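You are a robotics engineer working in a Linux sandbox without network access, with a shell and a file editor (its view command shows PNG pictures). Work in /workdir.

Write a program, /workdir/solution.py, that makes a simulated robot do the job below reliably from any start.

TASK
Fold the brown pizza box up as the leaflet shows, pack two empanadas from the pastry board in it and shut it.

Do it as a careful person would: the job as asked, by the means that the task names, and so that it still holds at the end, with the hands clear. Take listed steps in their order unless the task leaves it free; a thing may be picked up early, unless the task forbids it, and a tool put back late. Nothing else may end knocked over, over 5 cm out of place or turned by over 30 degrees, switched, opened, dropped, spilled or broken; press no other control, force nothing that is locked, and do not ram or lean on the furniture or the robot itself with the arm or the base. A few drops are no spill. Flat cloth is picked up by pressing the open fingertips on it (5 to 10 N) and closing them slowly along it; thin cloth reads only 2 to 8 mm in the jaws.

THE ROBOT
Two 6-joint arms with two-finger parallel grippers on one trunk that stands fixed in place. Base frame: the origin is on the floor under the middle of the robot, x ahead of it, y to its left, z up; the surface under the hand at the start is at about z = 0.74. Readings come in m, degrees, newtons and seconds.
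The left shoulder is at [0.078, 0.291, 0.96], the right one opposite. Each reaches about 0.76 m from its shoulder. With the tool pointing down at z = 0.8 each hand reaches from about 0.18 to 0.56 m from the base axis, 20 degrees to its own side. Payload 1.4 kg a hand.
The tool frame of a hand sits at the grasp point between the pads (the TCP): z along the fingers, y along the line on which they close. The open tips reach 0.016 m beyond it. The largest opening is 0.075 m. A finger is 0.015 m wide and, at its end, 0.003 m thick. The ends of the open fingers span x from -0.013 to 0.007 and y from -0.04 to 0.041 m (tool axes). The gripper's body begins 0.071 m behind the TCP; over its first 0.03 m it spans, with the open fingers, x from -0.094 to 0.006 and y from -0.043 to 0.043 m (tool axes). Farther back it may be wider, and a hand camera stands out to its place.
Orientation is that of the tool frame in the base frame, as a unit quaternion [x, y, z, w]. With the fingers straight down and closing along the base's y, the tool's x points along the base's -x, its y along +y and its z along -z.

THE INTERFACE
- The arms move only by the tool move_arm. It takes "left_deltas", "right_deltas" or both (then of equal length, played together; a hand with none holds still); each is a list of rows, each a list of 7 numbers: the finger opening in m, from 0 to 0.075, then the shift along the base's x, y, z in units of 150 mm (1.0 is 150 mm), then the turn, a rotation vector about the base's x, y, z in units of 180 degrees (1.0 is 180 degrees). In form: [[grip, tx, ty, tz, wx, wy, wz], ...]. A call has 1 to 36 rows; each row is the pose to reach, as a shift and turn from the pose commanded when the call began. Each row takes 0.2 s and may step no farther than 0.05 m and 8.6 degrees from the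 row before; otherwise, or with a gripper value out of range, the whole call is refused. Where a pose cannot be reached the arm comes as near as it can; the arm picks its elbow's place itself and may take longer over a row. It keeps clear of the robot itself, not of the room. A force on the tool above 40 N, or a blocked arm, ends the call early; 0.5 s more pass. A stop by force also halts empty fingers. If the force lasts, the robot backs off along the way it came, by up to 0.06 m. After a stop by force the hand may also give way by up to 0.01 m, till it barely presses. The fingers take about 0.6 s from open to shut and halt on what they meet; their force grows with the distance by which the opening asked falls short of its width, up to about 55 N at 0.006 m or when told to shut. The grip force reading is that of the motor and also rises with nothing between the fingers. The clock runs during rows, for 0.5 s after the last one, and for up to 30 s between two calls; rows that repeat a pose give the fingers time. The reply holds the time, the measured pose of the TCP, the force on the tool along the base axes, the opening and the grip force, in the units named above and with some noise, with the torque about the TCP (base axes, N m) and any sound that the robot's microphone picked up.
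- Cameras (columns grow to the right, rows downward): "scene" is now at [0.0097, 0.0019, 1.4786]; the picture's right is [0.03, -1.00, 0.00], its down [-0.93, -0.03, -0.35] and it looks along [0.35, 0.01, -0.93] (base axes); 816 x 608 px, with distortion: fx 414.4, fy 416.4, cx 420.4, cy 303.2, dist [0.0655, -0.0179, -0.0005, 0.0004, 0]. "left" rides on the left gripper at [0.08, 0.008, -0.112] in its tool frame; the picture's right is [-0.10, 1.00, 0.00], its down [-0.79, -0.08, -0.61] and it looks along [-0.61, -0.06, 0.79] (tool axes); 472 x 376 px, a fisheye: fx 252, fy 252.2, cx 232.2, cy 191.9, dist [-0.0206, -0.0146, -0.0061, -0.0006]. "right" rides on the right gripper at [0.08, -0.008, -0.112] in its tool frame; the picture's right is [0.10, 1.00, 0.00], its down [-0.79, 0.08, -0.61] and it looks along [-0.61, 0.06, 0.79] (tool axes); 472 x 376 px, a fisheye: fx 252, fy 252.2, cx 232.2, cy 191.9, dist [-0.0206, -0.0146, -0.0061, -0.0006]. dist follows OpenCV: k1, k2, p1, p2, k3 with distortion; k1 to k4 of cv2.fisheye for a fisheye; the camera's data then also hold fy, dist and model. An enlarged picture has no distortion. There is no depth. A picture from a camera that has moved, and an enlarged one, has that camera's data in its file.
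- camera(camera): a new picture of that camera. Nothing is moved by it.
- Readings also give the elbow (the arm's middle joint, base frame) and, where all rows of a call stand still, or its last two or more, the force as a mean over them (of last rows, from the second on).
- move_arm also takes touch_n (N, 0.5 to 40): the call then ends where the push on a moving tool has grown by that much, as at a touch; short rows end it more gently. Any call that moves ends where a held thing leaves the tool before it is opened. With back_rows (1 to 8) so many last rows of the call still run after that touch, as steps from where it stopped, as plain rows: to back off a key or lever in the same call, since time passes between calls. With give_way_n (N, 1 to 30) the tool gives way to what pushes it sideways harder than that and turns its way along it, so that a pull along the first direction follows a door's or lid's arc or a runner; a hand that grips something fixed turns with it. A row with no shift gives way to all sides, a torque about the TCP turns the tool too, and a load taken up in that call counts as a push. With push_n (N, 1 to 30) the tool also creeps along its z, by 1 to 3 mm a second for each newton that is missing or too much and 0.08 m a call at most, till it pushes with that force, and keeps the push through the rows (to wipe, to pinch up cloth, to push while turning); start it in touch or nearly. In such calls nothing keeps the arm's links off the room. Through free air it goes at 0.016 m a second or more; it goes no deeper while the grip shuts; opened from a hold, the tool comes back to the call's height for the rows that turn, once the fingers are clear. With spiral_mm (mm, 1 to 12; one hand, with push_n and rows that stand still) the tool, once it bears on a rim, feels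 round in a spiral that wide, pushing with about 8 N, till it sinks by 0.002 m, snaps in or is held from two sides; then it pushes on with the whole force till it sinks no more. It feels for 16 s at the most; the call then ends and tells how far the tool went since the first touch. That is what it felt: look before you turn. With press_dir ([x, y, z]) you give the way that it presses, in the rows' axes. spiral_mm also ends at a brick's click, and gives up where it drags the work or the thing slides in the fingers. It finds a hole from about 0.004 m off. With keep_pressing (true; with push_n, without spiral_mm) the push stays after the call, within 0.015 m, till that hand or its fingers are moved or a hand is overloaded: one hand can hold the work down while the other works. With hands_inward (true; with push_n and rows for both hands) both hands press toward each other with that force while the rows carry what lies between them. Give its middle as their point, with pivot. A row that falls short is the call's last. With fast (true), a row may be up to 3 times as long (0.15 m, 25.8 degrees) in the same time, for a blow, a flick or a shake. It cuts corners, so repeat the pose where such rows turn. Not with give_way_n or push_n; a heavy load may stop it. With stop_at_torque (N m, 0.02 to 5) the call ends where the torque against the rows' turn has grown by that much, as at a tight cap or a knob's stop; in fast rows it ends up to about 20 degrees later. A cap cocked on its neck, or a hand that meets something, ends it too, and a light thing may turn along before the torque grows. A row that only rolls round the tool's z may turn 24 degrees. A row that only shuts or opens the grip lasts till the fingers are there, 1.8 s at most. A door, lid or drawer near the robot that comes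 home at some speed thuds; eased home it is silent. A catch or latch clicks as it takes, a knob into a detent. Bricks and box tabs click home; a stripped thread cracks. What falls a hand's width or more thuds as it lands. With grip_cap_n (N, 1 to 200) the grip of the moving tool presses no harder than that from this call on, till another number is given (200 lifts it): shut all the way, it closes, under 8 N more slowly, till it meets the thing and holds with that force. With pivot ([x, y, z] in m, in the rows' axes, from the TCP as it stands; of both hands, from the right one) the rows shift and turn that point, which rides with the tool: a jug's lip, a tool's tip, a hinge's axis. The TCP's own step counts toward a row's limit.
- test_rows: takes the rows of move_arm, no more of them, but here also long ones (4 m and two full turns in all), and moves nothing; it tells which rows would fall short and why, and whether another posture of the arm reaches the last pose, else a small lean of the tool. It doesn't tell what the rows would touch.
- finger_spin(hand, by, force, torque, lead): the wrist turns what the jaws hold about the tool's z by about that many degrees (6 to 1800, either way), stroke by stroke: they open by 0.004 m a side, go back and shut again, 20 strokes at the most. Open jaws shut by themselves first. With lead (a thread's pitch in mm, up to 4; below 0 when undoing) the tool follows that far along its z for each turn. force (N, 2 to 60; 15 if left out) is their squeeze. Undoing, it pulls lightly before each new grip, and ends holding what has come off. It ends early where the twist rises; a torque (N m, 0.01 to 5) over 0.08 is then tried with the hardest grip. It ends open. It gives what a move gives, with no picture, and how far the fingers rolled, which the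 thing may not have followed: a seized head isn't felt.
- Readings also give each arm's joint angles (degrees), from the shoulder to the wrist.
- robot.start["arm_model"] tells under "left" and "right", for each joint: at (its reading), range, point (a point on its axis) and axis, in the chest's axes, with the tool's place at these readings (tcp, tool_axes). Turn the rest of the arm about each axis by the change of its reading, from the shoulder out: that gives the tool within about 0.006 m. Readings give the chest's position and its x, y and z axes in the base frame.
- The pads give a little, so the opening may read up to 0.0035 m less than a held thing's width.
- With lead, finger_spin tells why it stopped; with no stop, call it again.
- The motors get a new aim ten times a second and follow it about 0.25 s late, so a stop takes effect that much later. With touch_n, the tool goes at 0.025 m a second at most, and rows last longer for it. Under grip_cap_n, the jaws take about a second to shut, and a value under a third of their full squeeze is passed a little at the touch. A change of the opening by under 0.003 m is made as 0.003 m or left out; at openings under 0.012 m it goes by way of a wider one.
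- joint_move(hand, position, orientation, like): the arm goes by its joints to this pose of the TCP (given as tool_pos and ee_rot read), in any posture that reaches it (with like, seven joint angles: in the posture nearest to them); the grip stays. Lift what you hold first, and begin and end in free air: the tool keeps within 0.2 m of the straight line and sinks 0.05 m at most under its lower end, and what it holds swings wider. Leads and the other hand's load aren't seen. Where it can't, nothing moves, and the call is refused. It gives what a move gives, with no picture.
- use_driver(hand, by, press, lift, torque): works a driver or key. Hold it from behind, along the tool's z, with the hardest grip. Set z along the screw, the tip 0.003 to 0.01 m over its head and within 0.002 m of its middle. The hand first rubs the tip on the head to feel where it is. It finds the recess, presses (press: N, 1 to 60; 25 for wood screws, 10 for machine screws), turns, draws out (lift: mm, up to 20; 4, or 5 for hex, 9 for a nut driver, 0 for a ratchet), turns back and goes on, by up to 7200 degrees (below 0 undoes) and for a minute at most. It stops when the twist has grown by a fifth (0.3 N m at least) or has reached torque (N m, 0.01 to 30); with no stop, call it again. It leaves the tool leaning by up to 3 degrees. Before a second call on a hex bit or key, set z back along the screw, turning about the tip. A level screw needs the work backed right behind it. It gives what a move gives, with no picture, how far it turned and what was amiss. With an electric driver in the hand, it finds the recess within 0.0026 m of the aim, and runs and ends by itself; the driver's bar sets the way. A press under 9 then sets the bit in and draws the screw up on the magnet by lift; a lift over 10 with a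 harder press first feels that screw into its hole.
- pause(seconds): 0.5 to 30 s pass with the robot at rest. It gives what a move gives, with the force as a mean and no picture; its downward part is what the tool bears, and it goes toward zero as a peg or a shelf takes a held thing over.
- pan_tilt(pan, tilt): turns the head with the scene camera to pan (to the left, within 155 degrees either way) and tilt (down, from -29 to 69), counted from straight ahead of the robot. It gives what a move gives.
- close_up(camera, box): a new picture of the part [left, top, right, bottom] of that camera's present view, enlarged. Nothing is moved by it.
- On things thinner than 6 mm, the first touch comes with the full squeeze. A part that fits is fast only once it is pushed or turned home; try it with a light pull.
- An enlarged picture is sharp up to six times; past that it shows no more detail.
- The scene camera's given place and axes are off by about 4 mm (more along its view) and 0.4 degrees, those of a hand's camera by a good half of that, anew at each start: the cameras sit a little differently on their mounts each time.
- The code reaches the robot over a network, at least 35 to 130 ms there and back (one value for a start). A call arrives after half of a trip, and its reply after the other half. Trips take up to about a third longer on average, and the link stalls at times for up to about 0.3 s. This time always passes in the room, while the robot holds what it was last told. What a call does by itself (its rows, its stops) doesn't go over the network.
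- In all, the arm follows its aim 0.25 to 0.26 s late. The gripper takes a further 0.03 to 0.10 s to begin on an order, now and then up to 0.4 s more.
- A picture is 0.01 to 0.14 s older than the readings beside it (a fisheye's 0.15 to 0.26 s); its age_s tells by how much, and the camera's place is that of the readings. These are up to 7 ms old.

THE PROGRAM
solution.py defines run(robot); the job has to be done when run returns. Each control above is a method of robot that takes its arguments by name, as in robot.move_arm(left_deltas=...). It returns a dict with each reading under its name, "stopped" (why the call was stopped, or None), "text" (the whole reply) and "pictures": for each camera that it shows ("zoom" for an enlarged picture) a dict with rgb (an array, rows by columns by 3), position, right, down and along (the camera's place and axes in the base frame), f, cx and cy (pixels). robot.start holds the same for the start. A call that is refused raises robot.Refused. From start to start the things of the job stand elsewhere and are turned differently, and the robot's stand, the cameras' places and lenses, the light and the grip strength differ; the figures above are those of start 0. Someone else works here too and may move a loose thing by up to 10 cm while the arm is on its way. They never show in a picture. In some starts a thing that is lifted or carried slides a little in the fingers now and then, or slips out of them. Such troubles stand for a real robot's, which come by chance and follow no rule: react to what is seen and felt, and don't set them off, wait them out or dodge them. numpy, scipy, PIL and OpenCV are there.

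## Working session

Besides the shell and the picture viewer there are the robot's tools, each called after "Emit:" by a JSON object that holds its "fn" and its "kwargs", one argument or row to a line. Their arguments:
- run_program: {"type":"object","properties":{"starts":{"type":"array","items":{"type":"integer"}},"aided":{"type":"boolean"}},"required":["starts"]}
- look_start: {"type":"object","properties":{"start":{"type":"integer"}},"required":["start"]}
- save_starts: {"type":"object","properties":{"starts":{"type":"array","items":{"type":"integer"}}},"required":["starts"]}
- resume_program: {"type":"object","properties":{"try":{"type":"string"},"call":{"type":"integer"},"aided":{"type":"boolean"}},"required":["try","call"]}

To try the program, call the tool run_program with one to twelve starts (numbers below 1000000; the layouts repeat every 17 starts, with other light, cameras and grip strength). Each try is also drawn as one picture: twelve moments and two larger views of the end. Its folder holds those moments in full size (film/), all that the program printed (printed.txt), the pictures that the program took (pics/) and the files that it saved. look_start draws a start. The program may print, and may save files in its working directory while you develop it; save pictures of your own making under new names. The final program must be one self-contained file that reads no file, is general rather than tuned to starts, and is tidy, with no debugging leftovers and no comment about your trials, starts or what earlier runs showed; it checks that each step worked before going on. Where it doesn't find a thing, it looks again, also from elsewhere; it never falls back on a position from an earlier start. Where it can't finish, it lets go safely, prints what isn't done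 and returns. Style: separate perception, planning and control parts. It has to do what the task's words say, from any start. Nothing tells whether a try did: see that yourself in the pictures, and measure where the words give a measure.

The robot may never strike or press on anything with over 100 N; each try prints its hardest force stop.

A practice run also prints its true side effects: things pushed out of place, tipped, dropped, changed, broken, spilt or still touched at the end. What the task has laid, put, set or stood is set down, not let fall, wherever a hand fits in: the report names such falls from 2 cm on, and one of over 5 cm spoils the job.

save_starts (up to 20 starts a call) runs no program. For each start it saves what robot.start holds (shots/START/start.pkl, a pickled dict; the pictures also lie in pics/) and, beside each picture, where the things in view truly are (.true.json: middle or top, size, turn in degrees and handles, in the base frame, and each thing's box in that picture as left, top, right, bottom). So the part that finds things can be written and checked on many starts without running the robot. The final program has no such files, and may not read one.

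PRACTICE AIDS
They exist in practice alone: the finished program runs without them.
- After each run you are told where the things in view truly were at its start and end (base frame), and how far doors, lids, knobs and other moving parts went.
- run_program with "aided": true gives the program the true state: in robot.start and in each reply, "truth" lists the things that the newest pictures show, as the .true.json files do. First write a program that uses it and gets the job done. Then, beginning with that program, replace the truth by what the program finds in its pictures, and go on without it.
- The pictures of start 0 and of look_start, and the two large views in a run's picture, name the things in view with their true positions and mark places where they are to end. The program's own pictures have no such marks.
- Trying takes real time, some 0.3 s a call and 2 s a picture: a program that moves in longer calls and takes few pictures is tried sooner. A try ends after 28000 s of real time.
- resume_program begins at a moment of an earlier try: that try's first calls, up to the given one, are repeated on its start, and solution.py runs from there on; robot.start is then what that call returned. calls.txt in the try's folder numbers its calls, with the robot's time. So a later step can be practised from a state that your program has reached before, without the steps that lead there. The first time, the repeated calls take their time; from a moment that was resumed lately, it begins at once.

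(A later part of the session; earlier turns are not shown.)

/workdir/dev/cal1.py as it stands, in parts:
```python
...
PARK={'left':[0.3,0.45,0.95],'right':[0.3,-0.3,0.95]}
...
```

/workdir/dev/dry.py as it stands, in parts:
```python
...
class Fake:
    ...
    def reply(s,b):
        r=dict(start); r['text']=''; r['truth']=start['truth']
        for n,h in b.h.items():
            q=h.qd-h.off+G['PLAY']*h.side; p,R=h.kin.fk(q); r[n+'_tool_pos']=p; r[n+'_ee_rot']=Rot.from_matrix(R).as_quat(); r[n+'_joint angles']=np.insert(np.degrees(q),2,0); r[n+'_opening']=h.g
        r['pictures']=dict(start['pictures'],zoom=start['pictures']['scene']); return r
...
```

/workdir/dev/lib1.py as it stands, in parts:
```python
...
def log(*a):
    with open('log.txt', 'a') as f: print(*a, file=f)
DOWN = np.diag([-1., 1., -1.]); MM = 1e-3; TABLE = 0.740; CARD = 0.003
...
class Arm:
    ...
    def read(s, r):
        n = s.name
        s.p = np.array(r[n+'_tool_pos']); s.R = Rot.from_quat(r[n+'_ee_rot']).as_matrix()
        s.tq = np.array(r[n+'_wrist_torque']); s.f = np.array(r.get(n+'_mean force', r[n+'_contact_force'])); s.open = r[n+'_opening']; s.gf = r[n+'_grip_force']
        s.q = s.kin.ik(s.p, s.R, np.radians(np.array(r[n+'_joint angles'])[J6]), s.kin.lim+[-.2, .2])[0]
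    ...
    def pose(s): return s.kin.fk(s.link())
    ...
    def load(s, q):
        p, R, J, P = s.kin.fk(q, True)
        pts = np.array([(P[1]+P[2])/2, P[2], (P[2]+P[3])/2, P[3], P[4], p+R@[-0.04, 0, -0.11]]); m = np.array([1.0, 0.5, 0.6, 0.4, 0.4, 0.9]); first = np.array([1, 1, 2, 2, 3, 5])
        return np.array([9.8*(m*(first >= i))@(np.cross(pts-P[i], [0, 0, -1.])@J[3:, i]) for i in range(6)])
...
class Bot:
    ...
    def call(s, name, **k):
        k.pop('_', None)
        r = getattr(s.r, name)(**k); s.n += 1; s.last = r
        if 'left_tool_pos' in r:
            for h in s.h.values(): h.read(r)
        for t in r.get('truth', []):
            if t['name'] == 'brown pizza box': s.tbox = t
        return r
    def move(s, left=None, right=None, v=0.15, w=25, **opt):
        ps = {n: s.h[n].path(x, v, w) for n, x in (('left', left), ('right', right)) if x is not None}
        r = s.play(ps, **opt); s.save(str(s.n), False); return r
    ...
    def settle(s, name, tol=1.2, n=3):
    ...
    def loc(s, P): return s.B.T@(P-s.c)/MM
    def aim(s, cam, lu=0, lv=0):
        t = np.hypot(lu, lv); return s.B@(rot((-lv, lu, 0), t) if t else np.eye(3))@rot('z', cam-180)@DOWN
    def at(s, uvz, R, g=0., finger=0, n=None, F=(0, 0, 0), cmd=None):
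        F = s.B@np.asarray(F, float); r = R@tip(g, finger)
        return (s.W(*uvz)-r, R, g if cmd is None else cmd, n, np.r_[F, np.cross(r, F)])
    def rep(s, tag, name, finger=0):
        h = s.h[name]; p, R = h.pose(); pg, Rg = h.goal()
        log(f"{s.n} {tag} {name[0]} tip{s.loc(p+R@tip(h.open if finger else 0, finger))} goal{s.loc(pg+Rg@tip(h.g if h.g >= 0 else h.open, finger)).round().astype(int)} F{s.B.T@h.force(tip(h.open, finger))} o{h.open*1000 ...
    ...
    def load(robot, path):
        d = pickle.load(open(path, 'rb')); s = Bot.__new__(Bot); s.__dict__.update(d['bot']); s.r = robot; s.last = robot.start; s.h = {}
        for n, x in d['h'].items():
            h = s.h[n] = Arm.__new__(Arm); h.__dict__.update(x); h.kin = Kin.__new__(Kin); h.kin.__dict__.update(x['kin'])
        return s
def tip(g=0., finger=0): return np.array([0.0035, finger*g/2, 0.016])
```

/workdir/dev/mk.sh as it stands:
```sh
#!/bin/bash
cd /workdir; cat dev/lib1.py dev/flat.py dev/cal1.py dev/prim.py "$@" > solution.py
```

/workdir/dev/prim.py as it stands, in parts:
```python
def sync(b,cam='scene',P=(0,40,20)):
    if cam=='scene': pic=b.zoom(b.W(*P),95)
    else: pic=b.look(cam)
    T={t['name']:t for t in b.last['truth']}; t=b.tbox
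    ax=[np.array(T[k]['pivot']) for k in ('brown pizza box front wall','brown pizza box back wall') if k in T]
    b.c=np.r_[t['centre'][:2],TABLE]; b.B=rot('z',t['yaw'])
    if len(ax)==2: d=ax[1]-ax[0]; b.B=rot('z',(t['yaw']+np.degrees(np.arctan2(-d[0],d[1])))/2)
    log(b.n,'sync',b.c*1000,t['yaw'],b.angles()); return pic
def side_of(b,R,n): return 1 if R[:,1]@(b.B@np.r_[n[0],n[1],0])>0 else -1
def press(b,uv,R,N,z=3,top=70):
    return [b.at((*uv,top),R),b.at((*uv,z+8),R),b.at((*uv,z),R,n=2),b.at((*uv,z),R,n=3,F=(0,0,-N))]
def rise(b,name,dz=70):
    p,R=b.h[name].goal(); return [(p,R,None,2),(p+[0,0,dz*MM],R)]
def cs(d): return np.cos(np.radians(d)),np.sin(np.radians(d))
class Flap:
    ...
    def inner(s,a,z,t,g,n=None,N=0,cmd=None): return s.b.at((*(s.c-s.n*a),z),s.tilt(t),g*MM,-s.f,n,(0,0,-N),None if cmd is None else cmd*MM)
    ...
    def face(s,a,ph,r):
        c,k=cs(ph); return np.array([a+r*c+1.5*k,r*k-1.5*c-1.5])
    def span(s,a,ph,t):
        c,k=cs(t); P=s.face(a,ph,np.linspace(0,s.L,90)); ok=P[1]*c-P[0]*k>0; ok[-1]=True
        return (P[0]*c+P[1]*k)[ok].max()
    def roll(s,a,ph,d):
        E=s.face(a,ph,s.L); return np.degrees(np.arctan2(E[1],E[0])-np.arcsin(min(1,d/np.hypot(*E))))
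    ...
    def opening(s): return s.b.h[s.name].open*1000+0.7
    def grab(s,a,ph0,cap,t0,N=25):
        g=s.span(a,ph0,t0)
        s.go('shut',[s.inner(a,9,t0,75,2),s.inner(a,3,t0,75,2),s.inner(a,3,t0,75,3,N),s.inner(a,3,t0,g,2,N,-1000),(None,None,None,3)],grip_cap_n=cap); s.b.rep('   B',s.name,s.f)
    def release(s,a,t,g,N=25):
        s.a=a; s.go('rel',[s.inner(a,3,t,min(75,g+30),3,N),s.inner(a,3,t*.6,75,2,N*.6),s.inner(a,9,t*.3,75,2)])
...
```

```bash
cd /workdir; cat runs/022_start16/log.txt | cut -c1-330 | grep -v "rel l\|away"
```

```text
0.05 ["90/0:0.22 robot's body", "90/30:0.18 robot's body", "180/0:0.16 robot's body", "180/30:0.13 robot's body", '270/0:0.34 he shoulder)', '270/30:0.28 he shoulder)']
left hand would fall short: row 13, 14, 15, 16, 17, 18, 19, 20, 21, 22, 23, 24, 25 (row 13: the arm would meet the robot's body; short by 0.008 m and 0.0 degrees; no clear posture reaches the last pose from here)
0.17 ["90/0:0.22 robot's body", "90/30:0.18 robot's body", "180/0:0.16 robot's body", "180/30:0.13 robot's body", "270/0:0.22 robot's body", "270/30:0.18 robot's body"]
0.3 ["90/0:0.22 robot's body", "90/30:0.18 robot's body", "180/0:0.19 robot's body", "180/30:0.13 robot's body", "270/0:0.22 robot's body", "270/30:0.18 robot's body"]
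0.42 ["90/0:0.22 robot's body", "90/30:0.18 robot's body", "180/0:0.16 robot's body", "180/30:0.13 robot's body", "270/0:0.22 robot's body", "270/30:0.18 robot's body"]
49 sync [387. 152. 740.] -6.0  |[0 0 1]-6,0
54 shut l tip[70.5  0.3  1. ] goal[63  0  2] F[  0.1  -0.2 -24. ] o54/3  |[ 3 -1  1]-6,0
54    B l tip[124.5  -0.1  -1.7] goal[117   0  -2] F[  5.1   0.3 -23.8] o54/3  |[ 3 -1  1]-6,0
55 roll l tip[66.2  1.3 -1.3] goal[75  0  9] F[ -1.3   0.3 -20.3] o31/0 RS=9.3 |[ 1 -1  1]-6,0
   plan a17.8 t30 g56.6
57 shut l tip[61.2 -1.7  1.3] goal[58  0  3] F[ -0.   0. -24.] o62/12 RS=9.9 |[ 1 -1  1]-6,0
57    B l tip[122.7  -3.1  -0.2] goal[119   0   0] F[  5.8   0.8 -23.9] o62/12 RS=9.9 |[ 1 -1  1]-6,0
58 roll l tip[57.9 -5.2 -1.4] goal[54  0  4] F[ -4.2  -0.2 -19.1] o39/12 RS=42.0 |[-16  -1   1]-7,0
   plan a28.3 ph0=9 d7.1 t33 g30.4 peak=102.0
60 shut l tip[60.4 -1.6  1. ] goal[65  0  2] F[  1.2   0.4 -24.4] o42/14 RS=20.0 |[-16  -2   1]-7,0
60    B l tip[102.8  -1.6  -1.1] goal[108   0   1] F[  5.2   0.9 -24.2] o42/14 RS=20.0 |[-16  -2   1]-7,0
61 roll l tip[55.5 -1.3 -0.3] goal[52  0  4] F[ -4.   -0.5 -19.5] o38/14 RS=50.2 |[-19  -2   1]-7,0
   plan a30.6 ph0=20 d15.3 t33 g32.3 peak=107.0
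63 shut l tip[59.4 -2.5  1.3] goal[63  0  2] F[  1.1   0.4 -24.5] o46/2 RS=22.2 |[-20  -3   1]-7,0
63    B l tip[104.9  -2.8  -0.9] goal[108   0   0] F[  5.4   0.9 -24.3] o46/2 RS=22.2 |[-20  -3   1]-7,0
64 roll l tip[53.5 -2.3 -0.8] goal[51  0  4] F[ -3.5  -0.4 -20. ] o38/11 RS=50.5 |[-21  -3   1]-7,0
   plan a31.6 ph0=24 d17.7 t33 g33.2 peak=107.0
68 sync [364. 151. 740.] -7.0 RS=23.8 |[0 0 2]-7,0
71 shut l tip[ 54.7 198.7   0.7] goal[ 48 200   3] F[ -0.1  -0.  -23.9] o58/14 RS=23.8 |[1 0 2]-7,0
71    B l tip[112.6 200.4  -2. ] goal[106 201  -3] F[  5.2   0.1 -24.6] o58/14 RS=23.8 |[1 0 2]-7,0
72 roll l tip[ 47.3 199.1  -0.9] goal[ 58 200   6] F[ -0.3  -0.7 -22.9] o40/0 RS=23.8 |[2 0 2]-7,0
   plan a26.3 t24 g56.2
76 sync [366. 151. 740.] -7.0  |[0 0 2]-7,0
80 shut l tip[-63.9 197.5  -2.5] goal[-48 200   3] F[  0.2   0.5 -26.1] o59/6 RS=23.8 |[-1  0  2]-7,0
80    B l tip[-123.1  198.7   -3.5] goal[-107  200   -3] F[ -5.3   0.1 -23.7] o59/6 RS=23.8 |[-1  0  2]-7,0
81 roll l tip[-58.4 196.4   1.2] goal[-69 200  11] F[ -1.3  -0.3 -20.3] o17/0 LLW=4.1 RS=23.8 |[-3  1  2]-7,0
   plan a26.3 t24 g56.2
85 sync [362. 152. 740.] -7.0 LLW=4.1 RS=23.8 |[0 0 2]-7,0
90 shut l tip[ -2.8 244.9   1.7] goal[  0 233   2] F[  0.6  -1.2 -25.1] o58/6 LLW=4.1 RS=23.8 |[1 0 2]-7,0
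90    B l tip[ -2.6 302.5  -0.5] goal[  0 290  -5] F[  0.1   5.4 -25. ] o58/6 LLW=4.1 RS=23.8 |[1 0 2]-7,0
91 roll l tip[ -0.4 245.9   2.3] goal[  0 257  12] F[ -0.8   2.6 -20.4] o9/0 LLW=4.1 LF=4.2 RS=23.8 |[2 2 2]-7,0
   plan a27.2 t23 g56.2
95 sync [362. 149. 740.] -7.0 LLW=4.1 LF=4.2 |[0 0 2]-7,0
```

```bash
cd /workdir
cd dev; cat > e17.py <<'EOF'
def run(robot):
    b=Bot.load(robot,'/workdir/runs/009_start16/ck_cal.pkl')
    R=b.aim(180); b.move(left=[b.at((0,50,90),R)]); sync(b,'left')
    def drag(R,g,f,N,Fs,v0,wait=()):
        b.move(left=[b.at((0,v0,25),R,g,f),b.at((0,v0,9),R,g,f),b.at((0,v0,3),R,g,f,2),b.at((0,v0,3),R,g,f,3,(0,0,-N))]); b.rep(f'N{N}','left',f)
        for i,F in enumerate(Fs):
            b.move(left=[b.at((0,v0+0.6*(i+1),3),R,g,f,2,(0,F,-N))]); b.rep(f' F{F}','left',f)
            if F in wait: b.call('pause',seconds=5); b.rep('  5s','left',f)
        p=b.loc(b.h['left'].pose()[0]+R@tip(g,f)); b.move(left=[b.at((0,p[1],3),R,g,f,2),b.at((0,p[1],25),R,g,f)])
    drag(R,0,0,20,(4,7,10,13,16),50,(4,)); sync(b,'left')
    b.move(right=press(b,(0,-60),b.aim(180,-10,-32),25))
    f=side_of(b,R,(0,-1))
    drag(R,0.075,f,10,(3,5,7,9,11,13),50,(3,)) if 0 else None
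    drag(b.aim(180,0,-6),0.075,f,10,(3,5,7,9,11,13),70,(3,))
    drag(b.aim(180,0,25),0.075,-f,10,(3,5,7,9,11,13),70,(3,))
    drag(b.aim(180,-25,0),0,0,10,(3,5,7,9,11,13),70)
    b.move(left=[b.at((0,100,90),R)],right=rise(b,'right'))
EOF
./mk.sh dev/e17.py; python3 dry.py 16
```

```text
dry ok 39 calls 53 s
```

Emit:
{"fn": "resume_program", "kwargs": {
  "try": "runs/009_start16",
  "call": 23,
  "aided": true
}}

```text
start 16: the program ran to its end; ended at 127 s after 39 calls; force stops 0; side effects: none; picture: runs/023_start16/film.png
truly, at the start (base frame, m): brown pizza box middle [0.387, 0.152, 0.741], turned -6.0 degrees; empanada middle [0.333, -0.188, 0.769], turned 117.0 degrees; brown pizza box inside top [0.387, 0.153, 0.743], turned -6.0 degrees; empanada middle [0.41, -0.136, 0.769], turned 129.0 degrees; pastry board middle [0.372, -0.162, 0.747], turned 124.0 degrees; brown pizza box left side middle [0.285, 0.163, 0.741], turned to 0.0 degrees (shut 90.0, open 0.0); brown pizza box left front ear middle [0.274, 0.063, 0.741], turned to -0.0 degrees (shut 90.0, open 0.0); brown pizza box front wall middle [0.377, 0.054, 0.741], turned to -0.0 degrees (shut 90.0, open 0.0); brown pizza box wall top middle [0.374, 0.029, 0.741], turned to -0.0 degrees (shut 90.0, open 0.0); brown pizza box inner wall middle [0.372, 0.005, 0.741], turned to 0.0 degrees (shut 90.0, open 0.0); brown pizza box left back ear middle [0.295, 0.26, 0.741], turned to 0.0 degrees (shut 90.0, open 0.0); brown pizza box back wall middle [0.398, 0.249, 0.741], turned to -0.0 degrees (shut 90.0, open 0.0); brown pizza box right side middle [0.49, 0.141, 0.741], turned to 0.0 degrees (shut 90.0, open 0.0); brown pizza box right front ear middle [0.479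, 0.041, 0.741], turned to -0.0 degrees (shut 90.0, open 0.0); brown pizza box right back ear middle [0.5, 0.238, 0.741], turned to 0.0 degrees (shut 90.0, open 0.0); brown pizza box left lid wing middle [0.315, 0.354, 0.741], turned to 0.0 degrees (shut 90.0, open 0.0)
truly, at the end (base frame, m): brown pizza box middle [0.394, 0.215, 0.742], turned -6.0 degrees; empanada middle [0.333, -0.188, 0.769], turned 117.0 degrees; brown pizza box inside top [0.394, 0.217, 0.743], turned -6.0 degrees; empanada middle [0.41, -0.136, 0.769], turned 129.0 degrees; brown pizza box front wall middle [0.383, 0.118, 0.742], turned to 0.1 degrees (shut 90.0, open 0.0); brown pizza box wall top middle [0.381, 0.093, 0.742], turned to -0.0 degrees (shut 90.0, open 0.0); brown pizza box back wall middle [0.405, 0.313, 0.742], turned to -0.0 degrees (shut 90.0, open 0.0); brown pizza box inner wall middle [0.378, 0.068, 0.742], turned to -0.0 degrees (shut 90.0, open 0.0); brown pizza box left front ear middle [0.281, 0.127, 0.742], turned to 0.0 degrees (shut 90.0, open 0.0); brown pizza box right front ear middle [0.485, 0.104, 0.742], turned to 0.0 degrees (shut 90.0, open 0.0); brown pizza box lid middle [0.415, 0.405, 0.741], turned to 0.0 degrees (shut 90.0, open 0.0); brown pizza box right back ear middle [0.507, 0.301, 0.742], turned to 0.1 degrees (shut 90.0, open 0.0); brown pizza box left side middle [0.291, 0.226, 0.742], turned to 0.0 degrees (shut 90.0, open 0.0); brown pizza box left back ear middle [0.302, 0.323, 0.742], turned to 0.0 degrees (shut 90.0, open 0.0); brown pizza box right side middle [0.497, 0.204, 0.742], turned to 0.1 degrees (shut 90.0, open 0.0); brown pizza box right lid wing middle [0.508, 0.398, 0.742], turned to 0.0 degrees (shut 90.0, open 0.0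)
truly, parts that move: brown pizza box left side turns from 90 (shut) to 0 (open) degrees: 0 at the start, 0 to 0.1 on the way, 0 at the end; brown pizza box left front ear turns from 90 (shut) to 0 (open) degrees: -0 at the start, -0 to -0 on the way, 0 at the end; brown pizza box front wall turns from 90 (shut) to 0 (open) degrees: -0 at the start, -0 to 0.2 on the way, 0.1 at the end; brown pizza box wall top turns from 90 (shut) to 0 (open) degrees: -0 at the start, -0 to -0 on the way, -0 at the end; brown pizza box inner wall turns from 90 (shut) to 0 (open) degrees: 0 at the start, 0 to 0 on the way, -0 at the end; brown pizza box left back ear turns from 90 (shut) to 0 (open) degrees: 0 at the start, 0 to 0.1 on the way, 0 at the end; brown pizza box back wall turns from 90 (shut) to 0 (open) degrees: -0 at the start, -0 to -0 on the way, -0 at the end; brown pizza box right side turns from 90 (shut) to 0 (open) degrees: 0 at the start, 0 to 0.1 on the way, 0.1 at the end
```

```bash
cd /workdir; cat runs/023_start16/log.txt | cut -c1-200
```

```text
25 sync [387. 152. 740.] -6.0  |[0 0 1]-6,0
26 N20 l tip[-0.5 51.7  1.7] goal[ 0 50  3] F[ -0.   -0.3 -19.3] o0/42  |[0 0 1]-6,0
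27  F4 l tip[ 0.  52.3  1.3] goal[ 0 51  3] F[  0.    3.7 -19.1] o0/42  |[0 0 1]-6,0
28   5s l tip[ 0.  52.9  1.3] goal[ 0 51  3] F[ -0.1   3.7 -19.1] o0/42  |[0 0 1]-6,0
29  F7 l tip[-0.  53.7  1.4] goal[ 0 51  3] F[ -0.    6.5 -19.2] o0/43  |[0 0 1]-6,0
30  F10 l tip[ 0.2 58.9  1.6] goal[ 0 52  3] F[ -0.2   9.1 -19.3] o0/43  |[1 4 1]-6,0
31  F13 l tip[ 1.6 76.   1.5] goal[ 0 52  3] F[ -0.8   9.9 -18.9] o0/42  |[ 1 20  1]-7,0
32  F16 l tip[  0.4 107.8   2.2] goal[ 0 53  3] F[ -1.6   8.6 -17.3] o0/43  |[ 1 50  1]-6,0
34 sync [393. 214. 740.] -6.0  |[0 0 2]-6,0
36 N10 l tip[-4.9 71.   2.5] goal[ 0 70  3] F[ 0.3 -0.2 -9.7] o75/0  |[1 0 1]-6,0
37  F3 l tip[-4.9 71.8  2.4] goal[ 0 71  3] F[ 0.2  2.7 -9.6] o75/0  |[1 0 1]-6,0
38   5s l tip[-4.7 72.   2.4] goal[ 0 71  3] F[ 0.2  2.7 -9.7] o75/0  |[1 0 1]-6,0
39  F5 l tip[-4.8 72.6  2.1] goal[ 0 71  3] F[ 0.2  4.6 -9.5] o75/0  |[1 0 1]-6,0
40  F7 l tip[-4.6 73.4  2.3] goal[ 0 72  3] F[ 0.3  6.6 -9.6] o75/0  |[1 0 1]-6,0
41  F9 l tip[-4.6 74.1  2. ] goal[ 0 72  3] F[ 0.2  8.5 -9.4] o75/0  |[1 0 1]-6,0
42  F11 l tip[-4.1 82.5  2.4] goal[ 0 73  3] F[  0.1   9.7 -10. ] o75/1  |[1 0 1]-6,0
43  F13 l tip[-3.5 86.   2. ] goal[ 0 74  3] F[ 0.2 11.1 -9.9] o75/0  |[1 0 1]-6,0
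45 N10 l tip[-2.7 71.   3.7] goal[ 0 70  3] F[  0.2  -0.2 -10.4] o74/0  |[1 1 1]-6,0
46  F3 l tip[-2.1 72.7  2.9] goal[ 0 71  3] F[  0.1   2.6 -10. ] o74/0  |[1 1 1]-6,0
47   5s l tip[-2.1 72.8  2.9] goal[ 0 71  3] F[  0.2   2.6 -10.1] o74/0  |[1 1 1]-6,0
48  F5 l tip[-1.1 73.4  2.6] goal[ 0 71  3] F[  0.3   4.6 -10.2] o74/0  |[1 1 1]-6,0
49  F7 l tip[-0.7 73.8  2.7] goal[ 0 72  3] F[  0.3   6.5 -10.2] o74/0  |[1 1 1]-6,0
50  F9 l tip[-0.9 74.9  2.7] goal[ 0 72  3] F[  0.4   8.4 -10.2] o74/0  |[1 1 1]-6,0
51  F11 l tip[-0.4 77.2  2.6] goal[ 0 73  3] F[  0.3  10.3 -10.3] o74/0  |[1 1 1]-6,0
52  F13 l tip[ 0.3 85.1  2.5] goal[ 0 74  3] F[  0.2  11.3 -10.6] o74/0  |[1 1 1]-6,0
54 N10 l tip[-4.  70.2  3. ] goal[ 0 70  3] F[  0.9  -0.2 -11.8] o0/39  |[1 1 1]-6,0
55  F3 l tip[-3.7 70.8  2.8] goal[ 0 71  3] F[  0.7   2.8 -11.4] o0/39  |[1 1 1]-6,0
56  F5 l tip[-3.6 72.   2.9] goal[ 0 71  3] F[  0.8   4.8 -11.5] o0/39  |[1 1 1]-6,0
57  F7 l tip[-3.4 72.9  3.1] goal[ 0 72  3] F[  0.7   6.7 -11.4] o0/40  |[1 1 1]-6,0
58  F9 l tip[-3.  73.6  3.1] goal[ 0 72  3] F[  0.7   8.7 -11.3] o0/39  |[1 1 1]-6,0
59  F11 l tip[-2.2 75.3  3.6] goal[ 0 73  3] F[  0.7  10.6 -11.6] o0/39  |[1 1 1]-6,0
60  F13 l tip[-1.6 87.7  3.9] goal[ 0 74  3] F[  0.4  11.3 -11.1] o0/39  |[1 1 1]-6,0
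```

```bash
cd /workdir
cd dev; cat > e18.py <<'EOF'
def run(robot):
    b=Bot.load(robot,'/workdir/runs/009_start16/ck_cal.pkl')
    R=b.aim(90); f=side_of(b,R,(1,0)); L=43.2; g=0.03
    def at(x,z,n=None,F=(0,0)): return b.at((81.5+x,45,z),R,g,f,n,(F[0],0,F[1]))
    def go(tag,w,**k): b.move(left=w,**k); b.rep(tag,'left',f)
    RH=b.aim(180,-12,-30)
    b.move(left=[at(L+4,70),at(L+4,8)],right=press(b,(-20,-30),RH,25)); b.settle('left'); sync(b,'left')
    go('down',[at(L+4,0,3),at(L+4,0,2,(0,-3))])
    go('push',[at(L,0,4,(-10,-3))],right=[b.at((-20,-30,3),RH,n=4,F=(4,0,-25))]); go('push',[at(L,0,3,(-8,0))])
    for ph in (3,6,10,14,18,24,32,42):
        c,k=cs(ph); T=2.6*min(1,ph/12); go(f'ph{ph}',[at(L*c,L*k,2,(-8*c-T*k,-8*k+T*c))])
    go('back',[at(L,L*.4,3),at(L+5,10,3),at(L+5,80)],right=rise(b,'right',100)); b.move(right=[(PARK['right'],DOWN)])
    for mode,c,n,L,cam in (('cap',(77.3,200),(1,0),34.7,90),('clutch',(-77.3,200),(-1,0),34.7,90),('step',(0,262.5),(0,1),33.8,180)):
        f=Flap(b,'left',c,n,L,b.aim(cam,0,0)); a=69-L
        def go(tag,w,**k): b.move(left=w,**k); b.rep(tag,'left',f.f)
        b.move(left=[f.inner(a,75,-4,75)]); sync(b,'left'); b.move(left=[f.inner(a,10,-4,75)]); b.settle('left')
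        if mode!='clutch':
            go('down',[f.inner(a,3,-4.2,75,2),f.inner(a,3,-4.2,75,3,25)])
            go('shut',[f.inner(a,3,-4.2,75,1,25,-1000),f.inner(a,3,-1.5,69,10,25,-1000)],grip_cap_n=6)
            a=np.clip(f.opening()-L,a-8,a); w=[]
            for ph in ((10,20,30,40) if mode=='cap' else (5,10,15,20,25,30,40)): t=f.roll(a,ph,0); g=f.span(a,ph,t); w.append(f.inner(a,3,t,g,2,25,-1000))
            if mode=='cap': go('roll',w,grip_cap_n=12)
            else:
                for x in w: go('roll',[x],grip_cap_n=12)
        else:
            N=12; go('down',[f.inner(a,4,-6,75,2),f.inner(a,4,-6,75,2,3)],grip_cap_n=200)
            go('slide',[f.inner(a+7,4,-6,75,4,3)]); a=75-L; g0=75
            w=[f.inner(a-3,3,-3.5,72,3,N),f.inner(a-6,3,-1,69,3,N)]; go('land',w); w=[]
            for i,ph in enumerate((10,20,29,37)): aa=a-8.5-2*i; t=f.roll(aa,ph,0); g=f.span(aa,ph,t); w.append(f.inner(aa,3,t,g,2,N))
            go('roll',w); a=aa
        log(f'   plan a{a:.1f} t{t:.0f} g{g:.1f}'); f.release(a,t,g,12); b.move(left=[f.inner(a,80,0,75)])
EOF
./mk.sh dev/e18.py; python3 dry.py 16
```

```text
dry ok 46 calls 76 s
```

Emit:
{"fn": "resume_program", "kwargs": {
  "try": "runs/009_start16",
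  "call": 23,
  "aided": true
}}

```text
start 16: the program ran to its end; ended at 155 s after 54 calls; force stops 0; side effects: none; picture: runs/024_start16/film.png
truly, at the start (base frame, m): brown pizza box middle [0.387, 0.152, 0.741], turned -6.0 degrees; empanada middle [0.333, -0.188, 0.769], turned 117.0 degrees; brown pizza box inside top [0.387, 0.153, 0.743], turned -6.0 degrees; empanada middle [0.41, -0.136, 0.769], turned 129.0 degrees; pastry board middle [0.372, -0.162, 0.747], turned 124.0 degrees; brown pizza box left side middle [0.285, 0.163, 0.741], turned to 0.0 degrees (shut 90.0, open 0.0); brown pizza box left front ear middle [0.274, 0.063, 0.741], turned to -0.0 degrees (shut 90.0, open 0.0); brown pizza box front wall middle [0.377, 0.054, 0.741], turned to -0.0 degrees (shut 90.0, open 0.0); brown pizza box wall top middle [0.374, 0.029, 0.741], turned to -0.0 degrees (shut 90.0, open 0.0); brown pizza box inner wall middle [0.372, 0.005, 0.741], turned to 0.0 degrees (shut 90.0, open 0.0); brown pizza box left back ear middle [0.295, 0.26, 0.741], turned to 0.0 degrees (shut 90.0, open 0.0); brown pizza box back wall middle [0.398, 0.249, 0.741], turned to -0.0 degrees (shut 90.0, open 0.0); brown pizza box right side middle [0.49, 0.141, 0.741], turned to 0.0 degrees (shut 90.0, open 0.0); brown pizza box right front ear middle [0.479, 0.041, 0.741], turned to -0.0 degrees (shut 90.0, open 0.0); brown pizza box right back ear middle [0.5, 0.238, 0.741], turned to 0.0 degrees (shut 90.0, open 0.0); brown pizza box left lid wing middle [0.315, 0.354, 0.741], turned to 0.0 degrees (shut 90.0, open 0.0)
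truly, at the end (base frame, m): brown pizza box middle [0.389, 0.154, 0.742], turned -6.0 degrees; empanada middle [0.333, -0.188, 0.769], turned 117.0 degrees; brown pizza box inside top [0.389, 0.156, 0.743], turned -6.0 degrees; empanada middle [0.41, -0.136, 0.769], turned 129.0 degrees; brown pizza box lid flap middle [0.419, 0.432, 0.746], turned to 14.9 degrees (shut 90.0, open 0.0); brown pizza box lid middle [0.409, 0.344, 0.741], turned to 0.0 degrees (shut 90.0, open 0.0); brown pizza box right lid wing middle [0.502, 0.337, 0.742], turned to 0.2 degrees (shut 90.0, open 0.0); brown pizza box left lid wing middle [0.317, 0.357, 0.742], turned to 0.1 degrees (shut 90.0, open 0.0); brown pizza box back wall middle [0.399, 0.252, 0.742], turned to -0.0 degrees (shut 90.0, open 0.0); brown pizza box right back ear middle [0.502, 0.24, 0.742], turned to 0.0 degrees (shut 90.0, open 0.0); brown pizza box left back ear middle [0.297, 0.262, 0.742], turned to 0.0 degrees (shut 90.0, open 0.0); new sieve middle [0.36, -0.46, 0.786], turned -90.0 degrees; rusty sieve middle [0.47, -0.38, 0.786], turned -90.0 degrees; pastry board middle [0.372, -0.162, 0.747], turned 124.0 degrees; ring nut middle [0.26, -0.49, 0.75], turned 180.0 degrees; leaflet middle [0.651, 0.243, 0.873], turned -94.0 degrees
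truly, parts that move: brown pizza box left side turns from 90 (shut) to 0 (open) degrees: 0 at the start, 0 to 0 on the way, 0 at the end; brown pizza box left front ear turns from 90 (shut) to 0 (open) degrees: -0 at the start, -0 to -0 on the way, 0 at the end; brown pizza box front wall turns from 90 (shut) to 0 (open) degrees: -0 at the start, -0 to -0 on the way, 0 at the end; brown pizza box wall top turns from 90 (shut) to 0 (open) degrees: -0 at the start, -0 to -0 on the way, -0 at the end; brown pizza box inner wall turns from 90 (shut) to 0 (open) degrees: 0 at the start, 0 to 0 on the way, -0 at the end; brown pizza box left back ear turns from 90 (shut) to 0 (open) degrees: 0 at the start, 0 to 0 on the way, 0 at the end; brown pizza box back wall turns from 90 (shut) to 0 (open) degrees: -0 at the start, -0.1 to -0 on the way, -0 at the end; brown pizza box right side turns from 90 (shut) to 0 (open) degrees: 0 at the start, 0 to 0 on the way, 0 at the end
```

```bash
cd /workdir; cat runs/024_start16/log.txt | cut -c1-200
```

```text
28 sync [387. 152. 740.] -6.0  |[0 0 1]-6,0
29 down l tip[129.2  45.8   3.3] goal[129  45   0] F[ 0.2 -0.  -4.1] o30/0  |[0 0 1]-6,0
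30 push l tip[111.1  47.9   3.1] goal[125  45   0] F[-8.1  0.1 -5.4] o30/4  |[0 0 1]-6,0
31 push l tip[86.9 50.6  4. ] goal[125  45   0] F[-3.3  0.2 -4.4] o30/0  |[0 0 1]-6,0
32 ph3 l tip[76.4 52.9  5.5] goal[125  45   2] F[-2.3  0.1 -4.3] o30/0  |[0 0 1]-6,0
33 ph6 l tip[63.5 55.2  7.8] goal[124  45   5] F[-0.9  0.  -4.5] o30/0  |[0 0 1]-6,0
34 ph10 l tip[60.5 55.9  7.3] goal[124  45   8] F[-0.9 -0.4 -2.9] o30/0  |[0 0 1]-6,0
35 ph14 l tip[54.5 57.5  5.8] goal[123  45  10] F[-0.7 -0.9 -1.2] o30/0  |[0 0 1]-6,0
36 ph18 l tip[52.6 57.8  6.4] goal[123  45  13] F[-0.7 -1.1 -1. ] o30/0  |[1 0 1]-6,0
37 ph24 l tip[49.  58.7  5.6] goal[121  45  18] F[-0.8 -1.6  0.1] o30/0  |[1 0 1]-6,0
38 ph32 l tip[45.8 57.8  8.4] goal[118  45  23] F[-0.5 -1.4 -0.2] o30/0  |[1 0 1]-6,0
39 ph42 l tip[38.4 58.3 12.1] goal[114  45  29] F[-0.2 -1.5 -0.4] o30/0  |[1 0 1]-6,0
40 back l tip[131.4  45.7  79.7] goal[130  45  80] F[-0.4 -0.3  0.3] o30/0  |[1 0 2]-6,0
43 sync [388. 152. 740.] -6.0  |[0 0 2]-6,0
46 down l tip[117.  198.   -2.6] goal[118 200  -2] F[  6.9   0.5 -25.7] o74/0  |[0 0 2]-6,0
47 shut l tip[111.7 198.    1.6] goal[104 200   1] F[  5.    0.2 -24.3] o53/7 RLW=4.5 |[1 0 2]-6,0
48 roll l tip[ 81.4 198.2   8.2] goal[ 91 200  18] F[  2.4  -0.2 -22.3] o29/0  |[2 0 2]-6,0
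   plan a26.3 t20 g57.3
49 rel l tip[ 58.7 201.3   9.8] goal[ 51 200   9] F[-1.  -0.2  0.5] o75/0  |[2 0 2]-6,0
52 sync [390. 152. 740.] -6.0  |[0 0 2]-6,0
56 down l tip[-121.8  199.4    0.4] goal[-118  200   -4] F[  0.4   2.1 -10.3] o75/0  |[0 0 2]-6,0
57 slide l tip[-119.1  199.6    0.1] goal[-111  200   -4] F[ 0.5  1.6 -9.4] o75/0  |[0 0 2]-6,0
58 land l tip[-118.8  198.6    2.5] goal[-112  200    2] F[ -2.6   0.6 -12.7] o71/0  |[0 0 2]-6,0
59 roll l tip[-102.4  198.4   20. ] goal[-106  200   21] F[ -2.6   0.7 -11.6] o57/0  |[-1  0  2]-6,0
   plan a25.8 t18 g57.4
60 rel l tip[-56.6 199.4   8.7] goal[-52 200   9] F[ 0.7  0.3 -1. ] o75/0  |[-1  0  2]-6,0
63 sync [389. 152. 740.] -6.0  |[0 0 2]-6,0
67 down l tip[ -1.6 304.1  -0.8] goal[  0 302  -2] F[ -0.3   7.7 -23.8] o74/0  |[0 0 2]-6,0
68 shut l tip[ -0.3 302.2   1.2] goal[  0 296   1] F[ -0.4   6.9 -22.3] o68/6 LF=3.2 |[0 2 2]-6,0
69 roll l tip[ -0.  301.9   3. ] goal[  0 296   3] F[ -0.4   6.8 -22.2] o68/10 LF=6.1 |[0 2 2]-6,0
70 roll l tip[ -0.3 301.2   5.7] goal[  0 296   6] F[ -0.4   6.8 -21.8] o68/8 LF=10.5 |[0 2 2]-6,0
71 roll l tip[ -0.5 300.5   8.7] goal[  0 295   9] F[ -0.4   6.6 -21.5] o67/10 LF=15.4 |[0 2 2]-6,0
72 roll l tip[ -0.3 299.   11.1] goal[  0 294  12] F[ -0.2   6.5 -21.3] o66/8 LF=19.9 |[0 2 2]-6,0
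73 roll l tip[ -0.4 297.4  14.1] goal[  0 293  14] F[ -0.2   6.2 -21.2] o66/10 LF=25.7 |[0 2 2]-6,0
74 roll l tip[ -0.4 295.7  16.7] goal[  0 292  17] F[ -0.3   5.9 -20.9] o65/10 LF=30.6 |[0 2 2]-6,0
75 roll l tip[ -0.7 292.2  21. ] goal[  0 289  22] F[ -0.2   5.3 -20.3] o63/8 LF=39.6 |[0 2 2]-6,0
   plan a34.9 t17 g64.6
76 rel l tip[ -2.1 229.4   6.1] goal[  0 228   9] F[ 0.2 -0.6  1.5] o75/0 LF=14.9 |[0 2 2]-6,0
```

```bash
cd /workdir
cd dev; python3 - <<'EOF'
s=open('prim.py').read()
a=s.index("    def grab(")
s=s[:a]+'''    def step(s,tag,wps,**k):
        b=s.b; b.move(**{s.name:wps},**k); h=b.h[s.name]; p,R=h.pose(); A,B=[b.loc(p+R@tip(h.open,f)) for f in (-s.f,s.f)]
        t=[x['now'] for x in b.last['truth'] if x['name']=='brown pizza box '+s.part and 'now' in x]; bx=b.loc(np.array(b.tbox['centre']))[:2]@s.n if hasattr(b,'tbox') else 0
        log(f"{b.n} {tag} A{(A[:2]-s.c)@s.n:.0f},{A[2]:.1f} B{(B[:2]-s.c)@s.n:.0f},{B[2]:.1f} o{h.open*1000:.0f}/{h.gf:.0f} ={t[0] if t else -1:.0f} bx{bx:.0f}")
        s.true=t[0] if t else -1; return (s.c-A[:2])@s.n
    def release(s,a,t,g,N=25):
        s.a=a; s.step('rel',[s.inner(a,3,t,min(75,g+25),3,N),s.inner(a,3,t*.6,75,2,N*.6),s.inner(a,9,t*.3,75,2)])
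    def first(s,t0=-3.5,N=25,phs=(8,16,24,32,40)):
        b,L=s.b,s.L; a=70-L
        b.move(**{s.name:[s.inner(a,10,t0,75)]}); b.settle(s.name)
        s.step('down',[s.inner(a,3,t0,75,2),s.inner(a,3,t0,75,3,N)])
        ar=s.step('shut',[s.inner(a,3,t0,75,1,N,-1000),s.inner(a,3,-1.5,70,5,N,-1000)],grip_cap_n=6)
        a=s.opening()-L; s.c=s.c+s.n*(a-ar)
        for ph in phs:
            t=s.roll(a,ph,0); g=s.span(a,ph,t); s.step(f' {ph}',[s.inner(a,3,t,g,2,N,-1000)],grip_cap_n=12)
            if s.opening()<g-4: break
        s.release(a,t,g)
    def stroke(s,res,tmax=35,N=25,last=171):
        b,L=s.b,s.L; t0=-1; a=min(L+3,71-s.span(0,res,t0)); g=s.span(a,res,t0)
        s.step('grab',[s.inner(a,9,t0,75,2),s.inner(a,3,t0,75,2),s.inner(a,3,t0,75,3,N),s.inner(a,3,t0,g,2,N,-1000),(None,None,None,3)],grip_cap_n=6)
        E=s.face(a,res,L); c,k=cs(t0); d=E[1]*c-E[0]*k; top=res
        while s.roll(a,top,d)<tmax and top-s.roll(a,top,d)<65: top+=1
        log(f'  res{res:.0f} a{a:.0f} g{g:.0f} d{d:.0f} top{top:.0f} t{s.roll(a,top,d):.0f}')
        for ph in np.linspace(res,top,int((top-res)/18)+2)[1:]:
            t=s.roll(a,ph,d); g=s.span(a,ph,t); s.step(f' {ph:.0f} g{g:.0f}',[s.inner(a,3,t,g,3,N,-1000)])
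        if top-t>=65:
            t1=t
            for ph in np.linspace(top,last,5)[1:]:
                t=np.interp(ph,[top,top+30,150,170],[t1,max(t1,22),24,17]); g=s.span(a,ph,t); s.step(f' {ph:.0f} g{g:.0f}',[s.inner(a,3,t,g,3,N,max(0,g-2))],grip_cap_n=14)
        s.release(a,t,s.opening()); return ph
    def away(s): s.b.move(**{s.name:[s.inner(s.a,80,0,75)]})
'''
open('prim.py','w').write(s)
EOF
cat > e19.py <<'EOF'
def run(robot):
    b=Bot.load(robot,'/workdir/runs/009_start16/ck_cal.pkl')
    for c,n,L,cam,nm in (((81.5,0),(1,0),43.2,90,'right side'),((77.3,200),(1,0),34.7,90,'right lid wing'),((-77.3,200),(-1,0),34.7,90,'left lid wing')):
        f=Flap(b,'left',c,n,L,b.aim(cam,0,0)); f.part=nm
        b.move(left=[f.inner(35,90,0,75)]); sync(b,'left')
        f.first()
        for i in range(3):
            res=f.true if 'DRY' not in globals() else 14+25*i
            if res<7 or f.stroke(res)>160: break
        f.away()
    b.move(left=[b.at((0,330,150),b.aim(130))]); sync(b,P=(0,100,20))
EOF
./mk.sh dev/e19.py; sed -i "s/r\[n+'_opening'\]=h.g/r[n+'_opening']=h.g if h.g>=0 else 0.066/" dry.py; python3 dry.py 16; grep res /tmp/dry/log.txt
```

```text
dry ok 85 calls 126 s
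  res14 a29 g71 d9 top75 t35
  res39 a37 g71 d26 top83 t18
  res14 a37 g71 d7 top95 t35
  res39 a38 g65 d20 top79 t14
  res14 a37 g71 d7 top95 t35
  res39 a38 g65 d20 top79 t14
```

Emit:
{"fn": "resume_program", "kwargs": {
  "try": "runs/009_start16",
  "call": 23,
  "aided": true
}}

```text
start 16: the program ran to its end; ended at 169 s after 61 calls; force stops 0; side effects: none; picture: runs/025_start16/film.png
truly, at the start (base frame, m): brown pizza box middle [0.387, 0.152, 0.741], turned -6.0 degrees; empanada middle [0.333, -0.188, 0.769], turned 117.0 degrees; brown pizza box inside top [0.387, 0.153, 0.743], turned -6.0 degrees; empanada middle [0.41, -0.136, 0.769], turned 129.0 degrees; pastry board middle [0.372, -0.162, 0.747], turned 124.0 degrees; brown pizza box left side middle [0.285, 0.163, 0.741], turned to 0.0 degrees (shut 90.0, open 0.0); brown pizza box left front ear middle [0.274, 0.063, 0.741], turned to -0.0 degrees (shut 90.0, open 0.0); brown pizza box front wall middle [0.377, 0.054, 0.741], turned to -0.0 degrees (shut 90.0, open 0.0); brown pizza box wall top middle [0.374, 0.029, 0.741], turned to -0.0 degrees (shut 90.0, open 0.0); brown pizza box inner wall middle [0.372, 0.005, 0.741], turned to 0.0 degrees (shut 90.0, open 0.0); brown pizza box left back ear middle [0.295, 0.26, 0.741], turned to 0.0 degrees (shut 90.0, open 0.0); brown pizza box back wall middle [0.398, 0.249, 0.741], turned to -0.0 degrees (shut 90.0, open 0.0); brown pizza box right side middle [0.49, 0.141, 0.741], turned to 0.0 degrees (shut 90.0, open 0.0); brown pizza box right front ear middle [0.479, 0.041, 0.741], turned to -0.0 degrees (shut 90.0, open 0.0); brown pizza box right back ear middle [0.5, 0.238, 0.741], turned to 0.0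 degrees (shut 90.0, open 0.0); brown pizza box left lid wing middle [0.315, 0.354, 0.741], turned to 0.0 degrees (shut 90.0, open 0.0)
truly, at the end (base frame, m): brown pizza box middle [0.366, 0.153, 0.742], turned -7.0 degrees; empanada middle [0.333, -0.188, 0.769], turned 117.0 degrees; brown pizza box inside top [0.366, 0.154, 0.743], turned -7.0 degrees; empanada middle [0.41, -0.136, 0.769], turned 129.0 degrees; brown pizza box lid flap middle [0.402, 0.43, 0.742], turned to 0.1 degrees (shut 90.0, open 0.0); brown pizza box lid middle [0.39, 0.342, 0.742], turned to 0.0 degrees (shut 90.0, open 0.0); brown pizza box right lid wing middle [0.483, 0.333, 0.742], turned to 1.0 degrees (shut 90.0, open 0.0); brown pizza box left lid wing middle [0.298, 0.357, 0.742], turned to 3.4 degrees (shut 90.0, open 0.0); new sieve middle [0.36, -0.46, 0.786], turned -90.0 degrees; rusty sieve middle [0.47, -0.38, 0.786], turned -90.0 degrees; pastry board middle [0.372, -0.162, 0.747], turned 124.0 degrees; ring nut middle [0.26, -0.49, 0.75], turned 180.0 degrees; brown pizza box back wall middle [0.378, 0.25, 0.742], turned to -0.0 degrees (shut 90.0, open 0.0); brown pizza box right back ear middle [0.477, 0.237, 0.753], turned to 0.0 degrees (shut 90.0, open 0.0); brown pizza box left back ear middle [0.276, 0.263, 0.742], turned to 0.1 degrees (shut 90.0, open 0.0); leaflet middle [0.651, 0.243, 0.873], turned -94.0 degrees
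truly, parts that move: brown pizza box left side turns from 90 (shut) to 0 (open) degrees: 0 at the start, 0 to 0.1 on the way, 0.1 at the end; brown pizza box left front ear turns from 90 (shut) to 0 (open) degrees: -0 at the start, -0 to 0.1 on the way, 0.1 at the end; brown pizza box front wall turns from 90 (shut) to 0 (open) degrees: -0 at the start, -0 to 0.2 on the way, 0.1 at the end; brown pizza box wall top turns from 90 (shut) to 0 (open) degrees: -0 at the start, -0 to -0 on the way, -0 at the end; brown pizza box inner wall turns from 90 (shut) to 0 (open) degrees: 0 at the start, 0 to 0 on the way, -0 at the end; brown pizza box left back ear turns from 90 (shut) to 0 (open) degrees: 0 at the start, 0 to 0.1 on the way, 0.1 at the end; brown pizza box back wall turns from 90 (shut) to 0 (open) degrees: -0 at the start, -0.1 to -0 on the way, -0 at the end; brown pizza box right side turns from 90 (shut) to 0 (open) degrees: 0 at the start, 0 to 64.8 on the way, 33.2 at the end
```

```bash
cd /workdir; cat runs/025_start16/log.txt | cut -c1-200
```

```text
25 sync [387. 152. 740.] -6.0  |[0 0 1]-6,0
30 down A-29,1.8 B45,-3.1 o74/0 =0 bx0
31 shut A-17,0.9 B43,0.8 o60/6 =4 bx3
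32  8 A-18,0.8 B42,3.9 o60/9 =8 bx3
33  16 A-19,1.1 B40,9.8 o59/10 =17 bx3
34  24 A-21,-0.2 B36,13.5 o58/10 =24 bx3
35  32 A-22,-0.6 B31,18.0 o56/7 =32 bx3
36  40 A-20,-1.1 B28,21.2 o53/7 =39 bx3
37 rel A-11,8.1 B63,20.3 o75/0 =14 bx3
38 grab A-25,1.3 B42,1.0 o67/7 =15 bx3
  res14 a29 g71 d9 top75 t35
39  29 g69 A-25,0.9 B37,10.8 o63/5 =30 bx2
40  44 g66 A-26,-0.3 B30,16.8 o59/4 =42 bx2
41  60 g62 A-25,-0.9 B23,22.1 o53/6 =52 bx1
42  75 g57 A-28,-0.8 B4,20.7 o39/6 =45 bx-19
43 rel A-21,8.7 B52,25.2 o75/0 =24 bx-21
44 grab A-24,1.2 B20,0.1 o45/0 =23 bx-20
  res24 a31 g71 d16 top92 t35
45  42 g68 A-25,1.1 B15,6.2 o40/5 =33 bx-20
46  58 g63 A-26,0.4 B9,11.1 o37/6 =43 bx-20
47  76 g57 A-29,-0.7 B4,15.1 o37/5 =52 bx-20
48  92 g49 A-31,-1.4 B0,19.2 o37/4 =61 bx-21
49 rel A-23,8.5 B50,25.2 o75/0 =28 bx-23
50 grab A-25,1.0 B15,-0.2 o40/5 =25 bx-21
  res28 a33 g71 d19 top100 t35
51  43 g68 A-24,1.1 B13,5.0 o37/6 =33 bx-21
52  57 g64 A-25,0.8 B11,9.3 o37/5 =41 bx-21
53  71 g59 A-29,-0.7 B6,12.0 o37/4 =48 bx-21
54  86 g52 A-30,-1.0 B3,15.8 o37/3 =56 bx-21
55  100 g45 A-31,-1.4 B-1,18.9 o37/2 =63 bx-22
56  118 g33 A-32,-3.2 B-3,17.6 o36/13 =65 bx-22
57  136 g24 A-30,-1.1 B-0,18.8 o36/14 =63 bx-22
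58  153 g19 A-29,-0.3 B3,15.1 o36/14 =54 bx-22
59  171 g11 A-30,-0.3 B4,12.2 o36/14 =49 bx-22
60 rel A-28,7.0 B46,15.5 o75/0 =33 bx-22
63 sync [365. 153. 740.] -7.0 RS=33.2 |[0 0 2]-7,0
67 down A-35,1.4 B39,-2.6 o74/0 =0 bx0
68 shut A-31,1.5 B35,1.1 o66/8 =3 bx1
69  8 A-32,1.3 B24,2.5 o55/0 =1 bx2
70 rel A-29,10.9 B46,12.4 o75/0 =1 bx2
73 sync [367. 153. 740.] -8.0 RLW=1.0 |[0 0 2]-8,0
76 down A-26,-0.7 B49,-3.2 o74/0 =0 bx0
77 shut A-18,-1.9 B44,-0.4 o62/4 =4 bx1
78  8 A-29,1.1 B31,2.2 o60/13 =5 bx1
79  16 A-29,-0.1 B30,5.7 o59/10 =13 bx1
80  24 A-30,1.2 B22,10.2 o54/0 =3 bx1
81 rel A-27,8.1 B48,11.9 o75/0 =3 bx1
84 sync [366. 153. 740.] -7.0 LLW=3.4 RLW=1.0 |[0 0 2]-7,0
```

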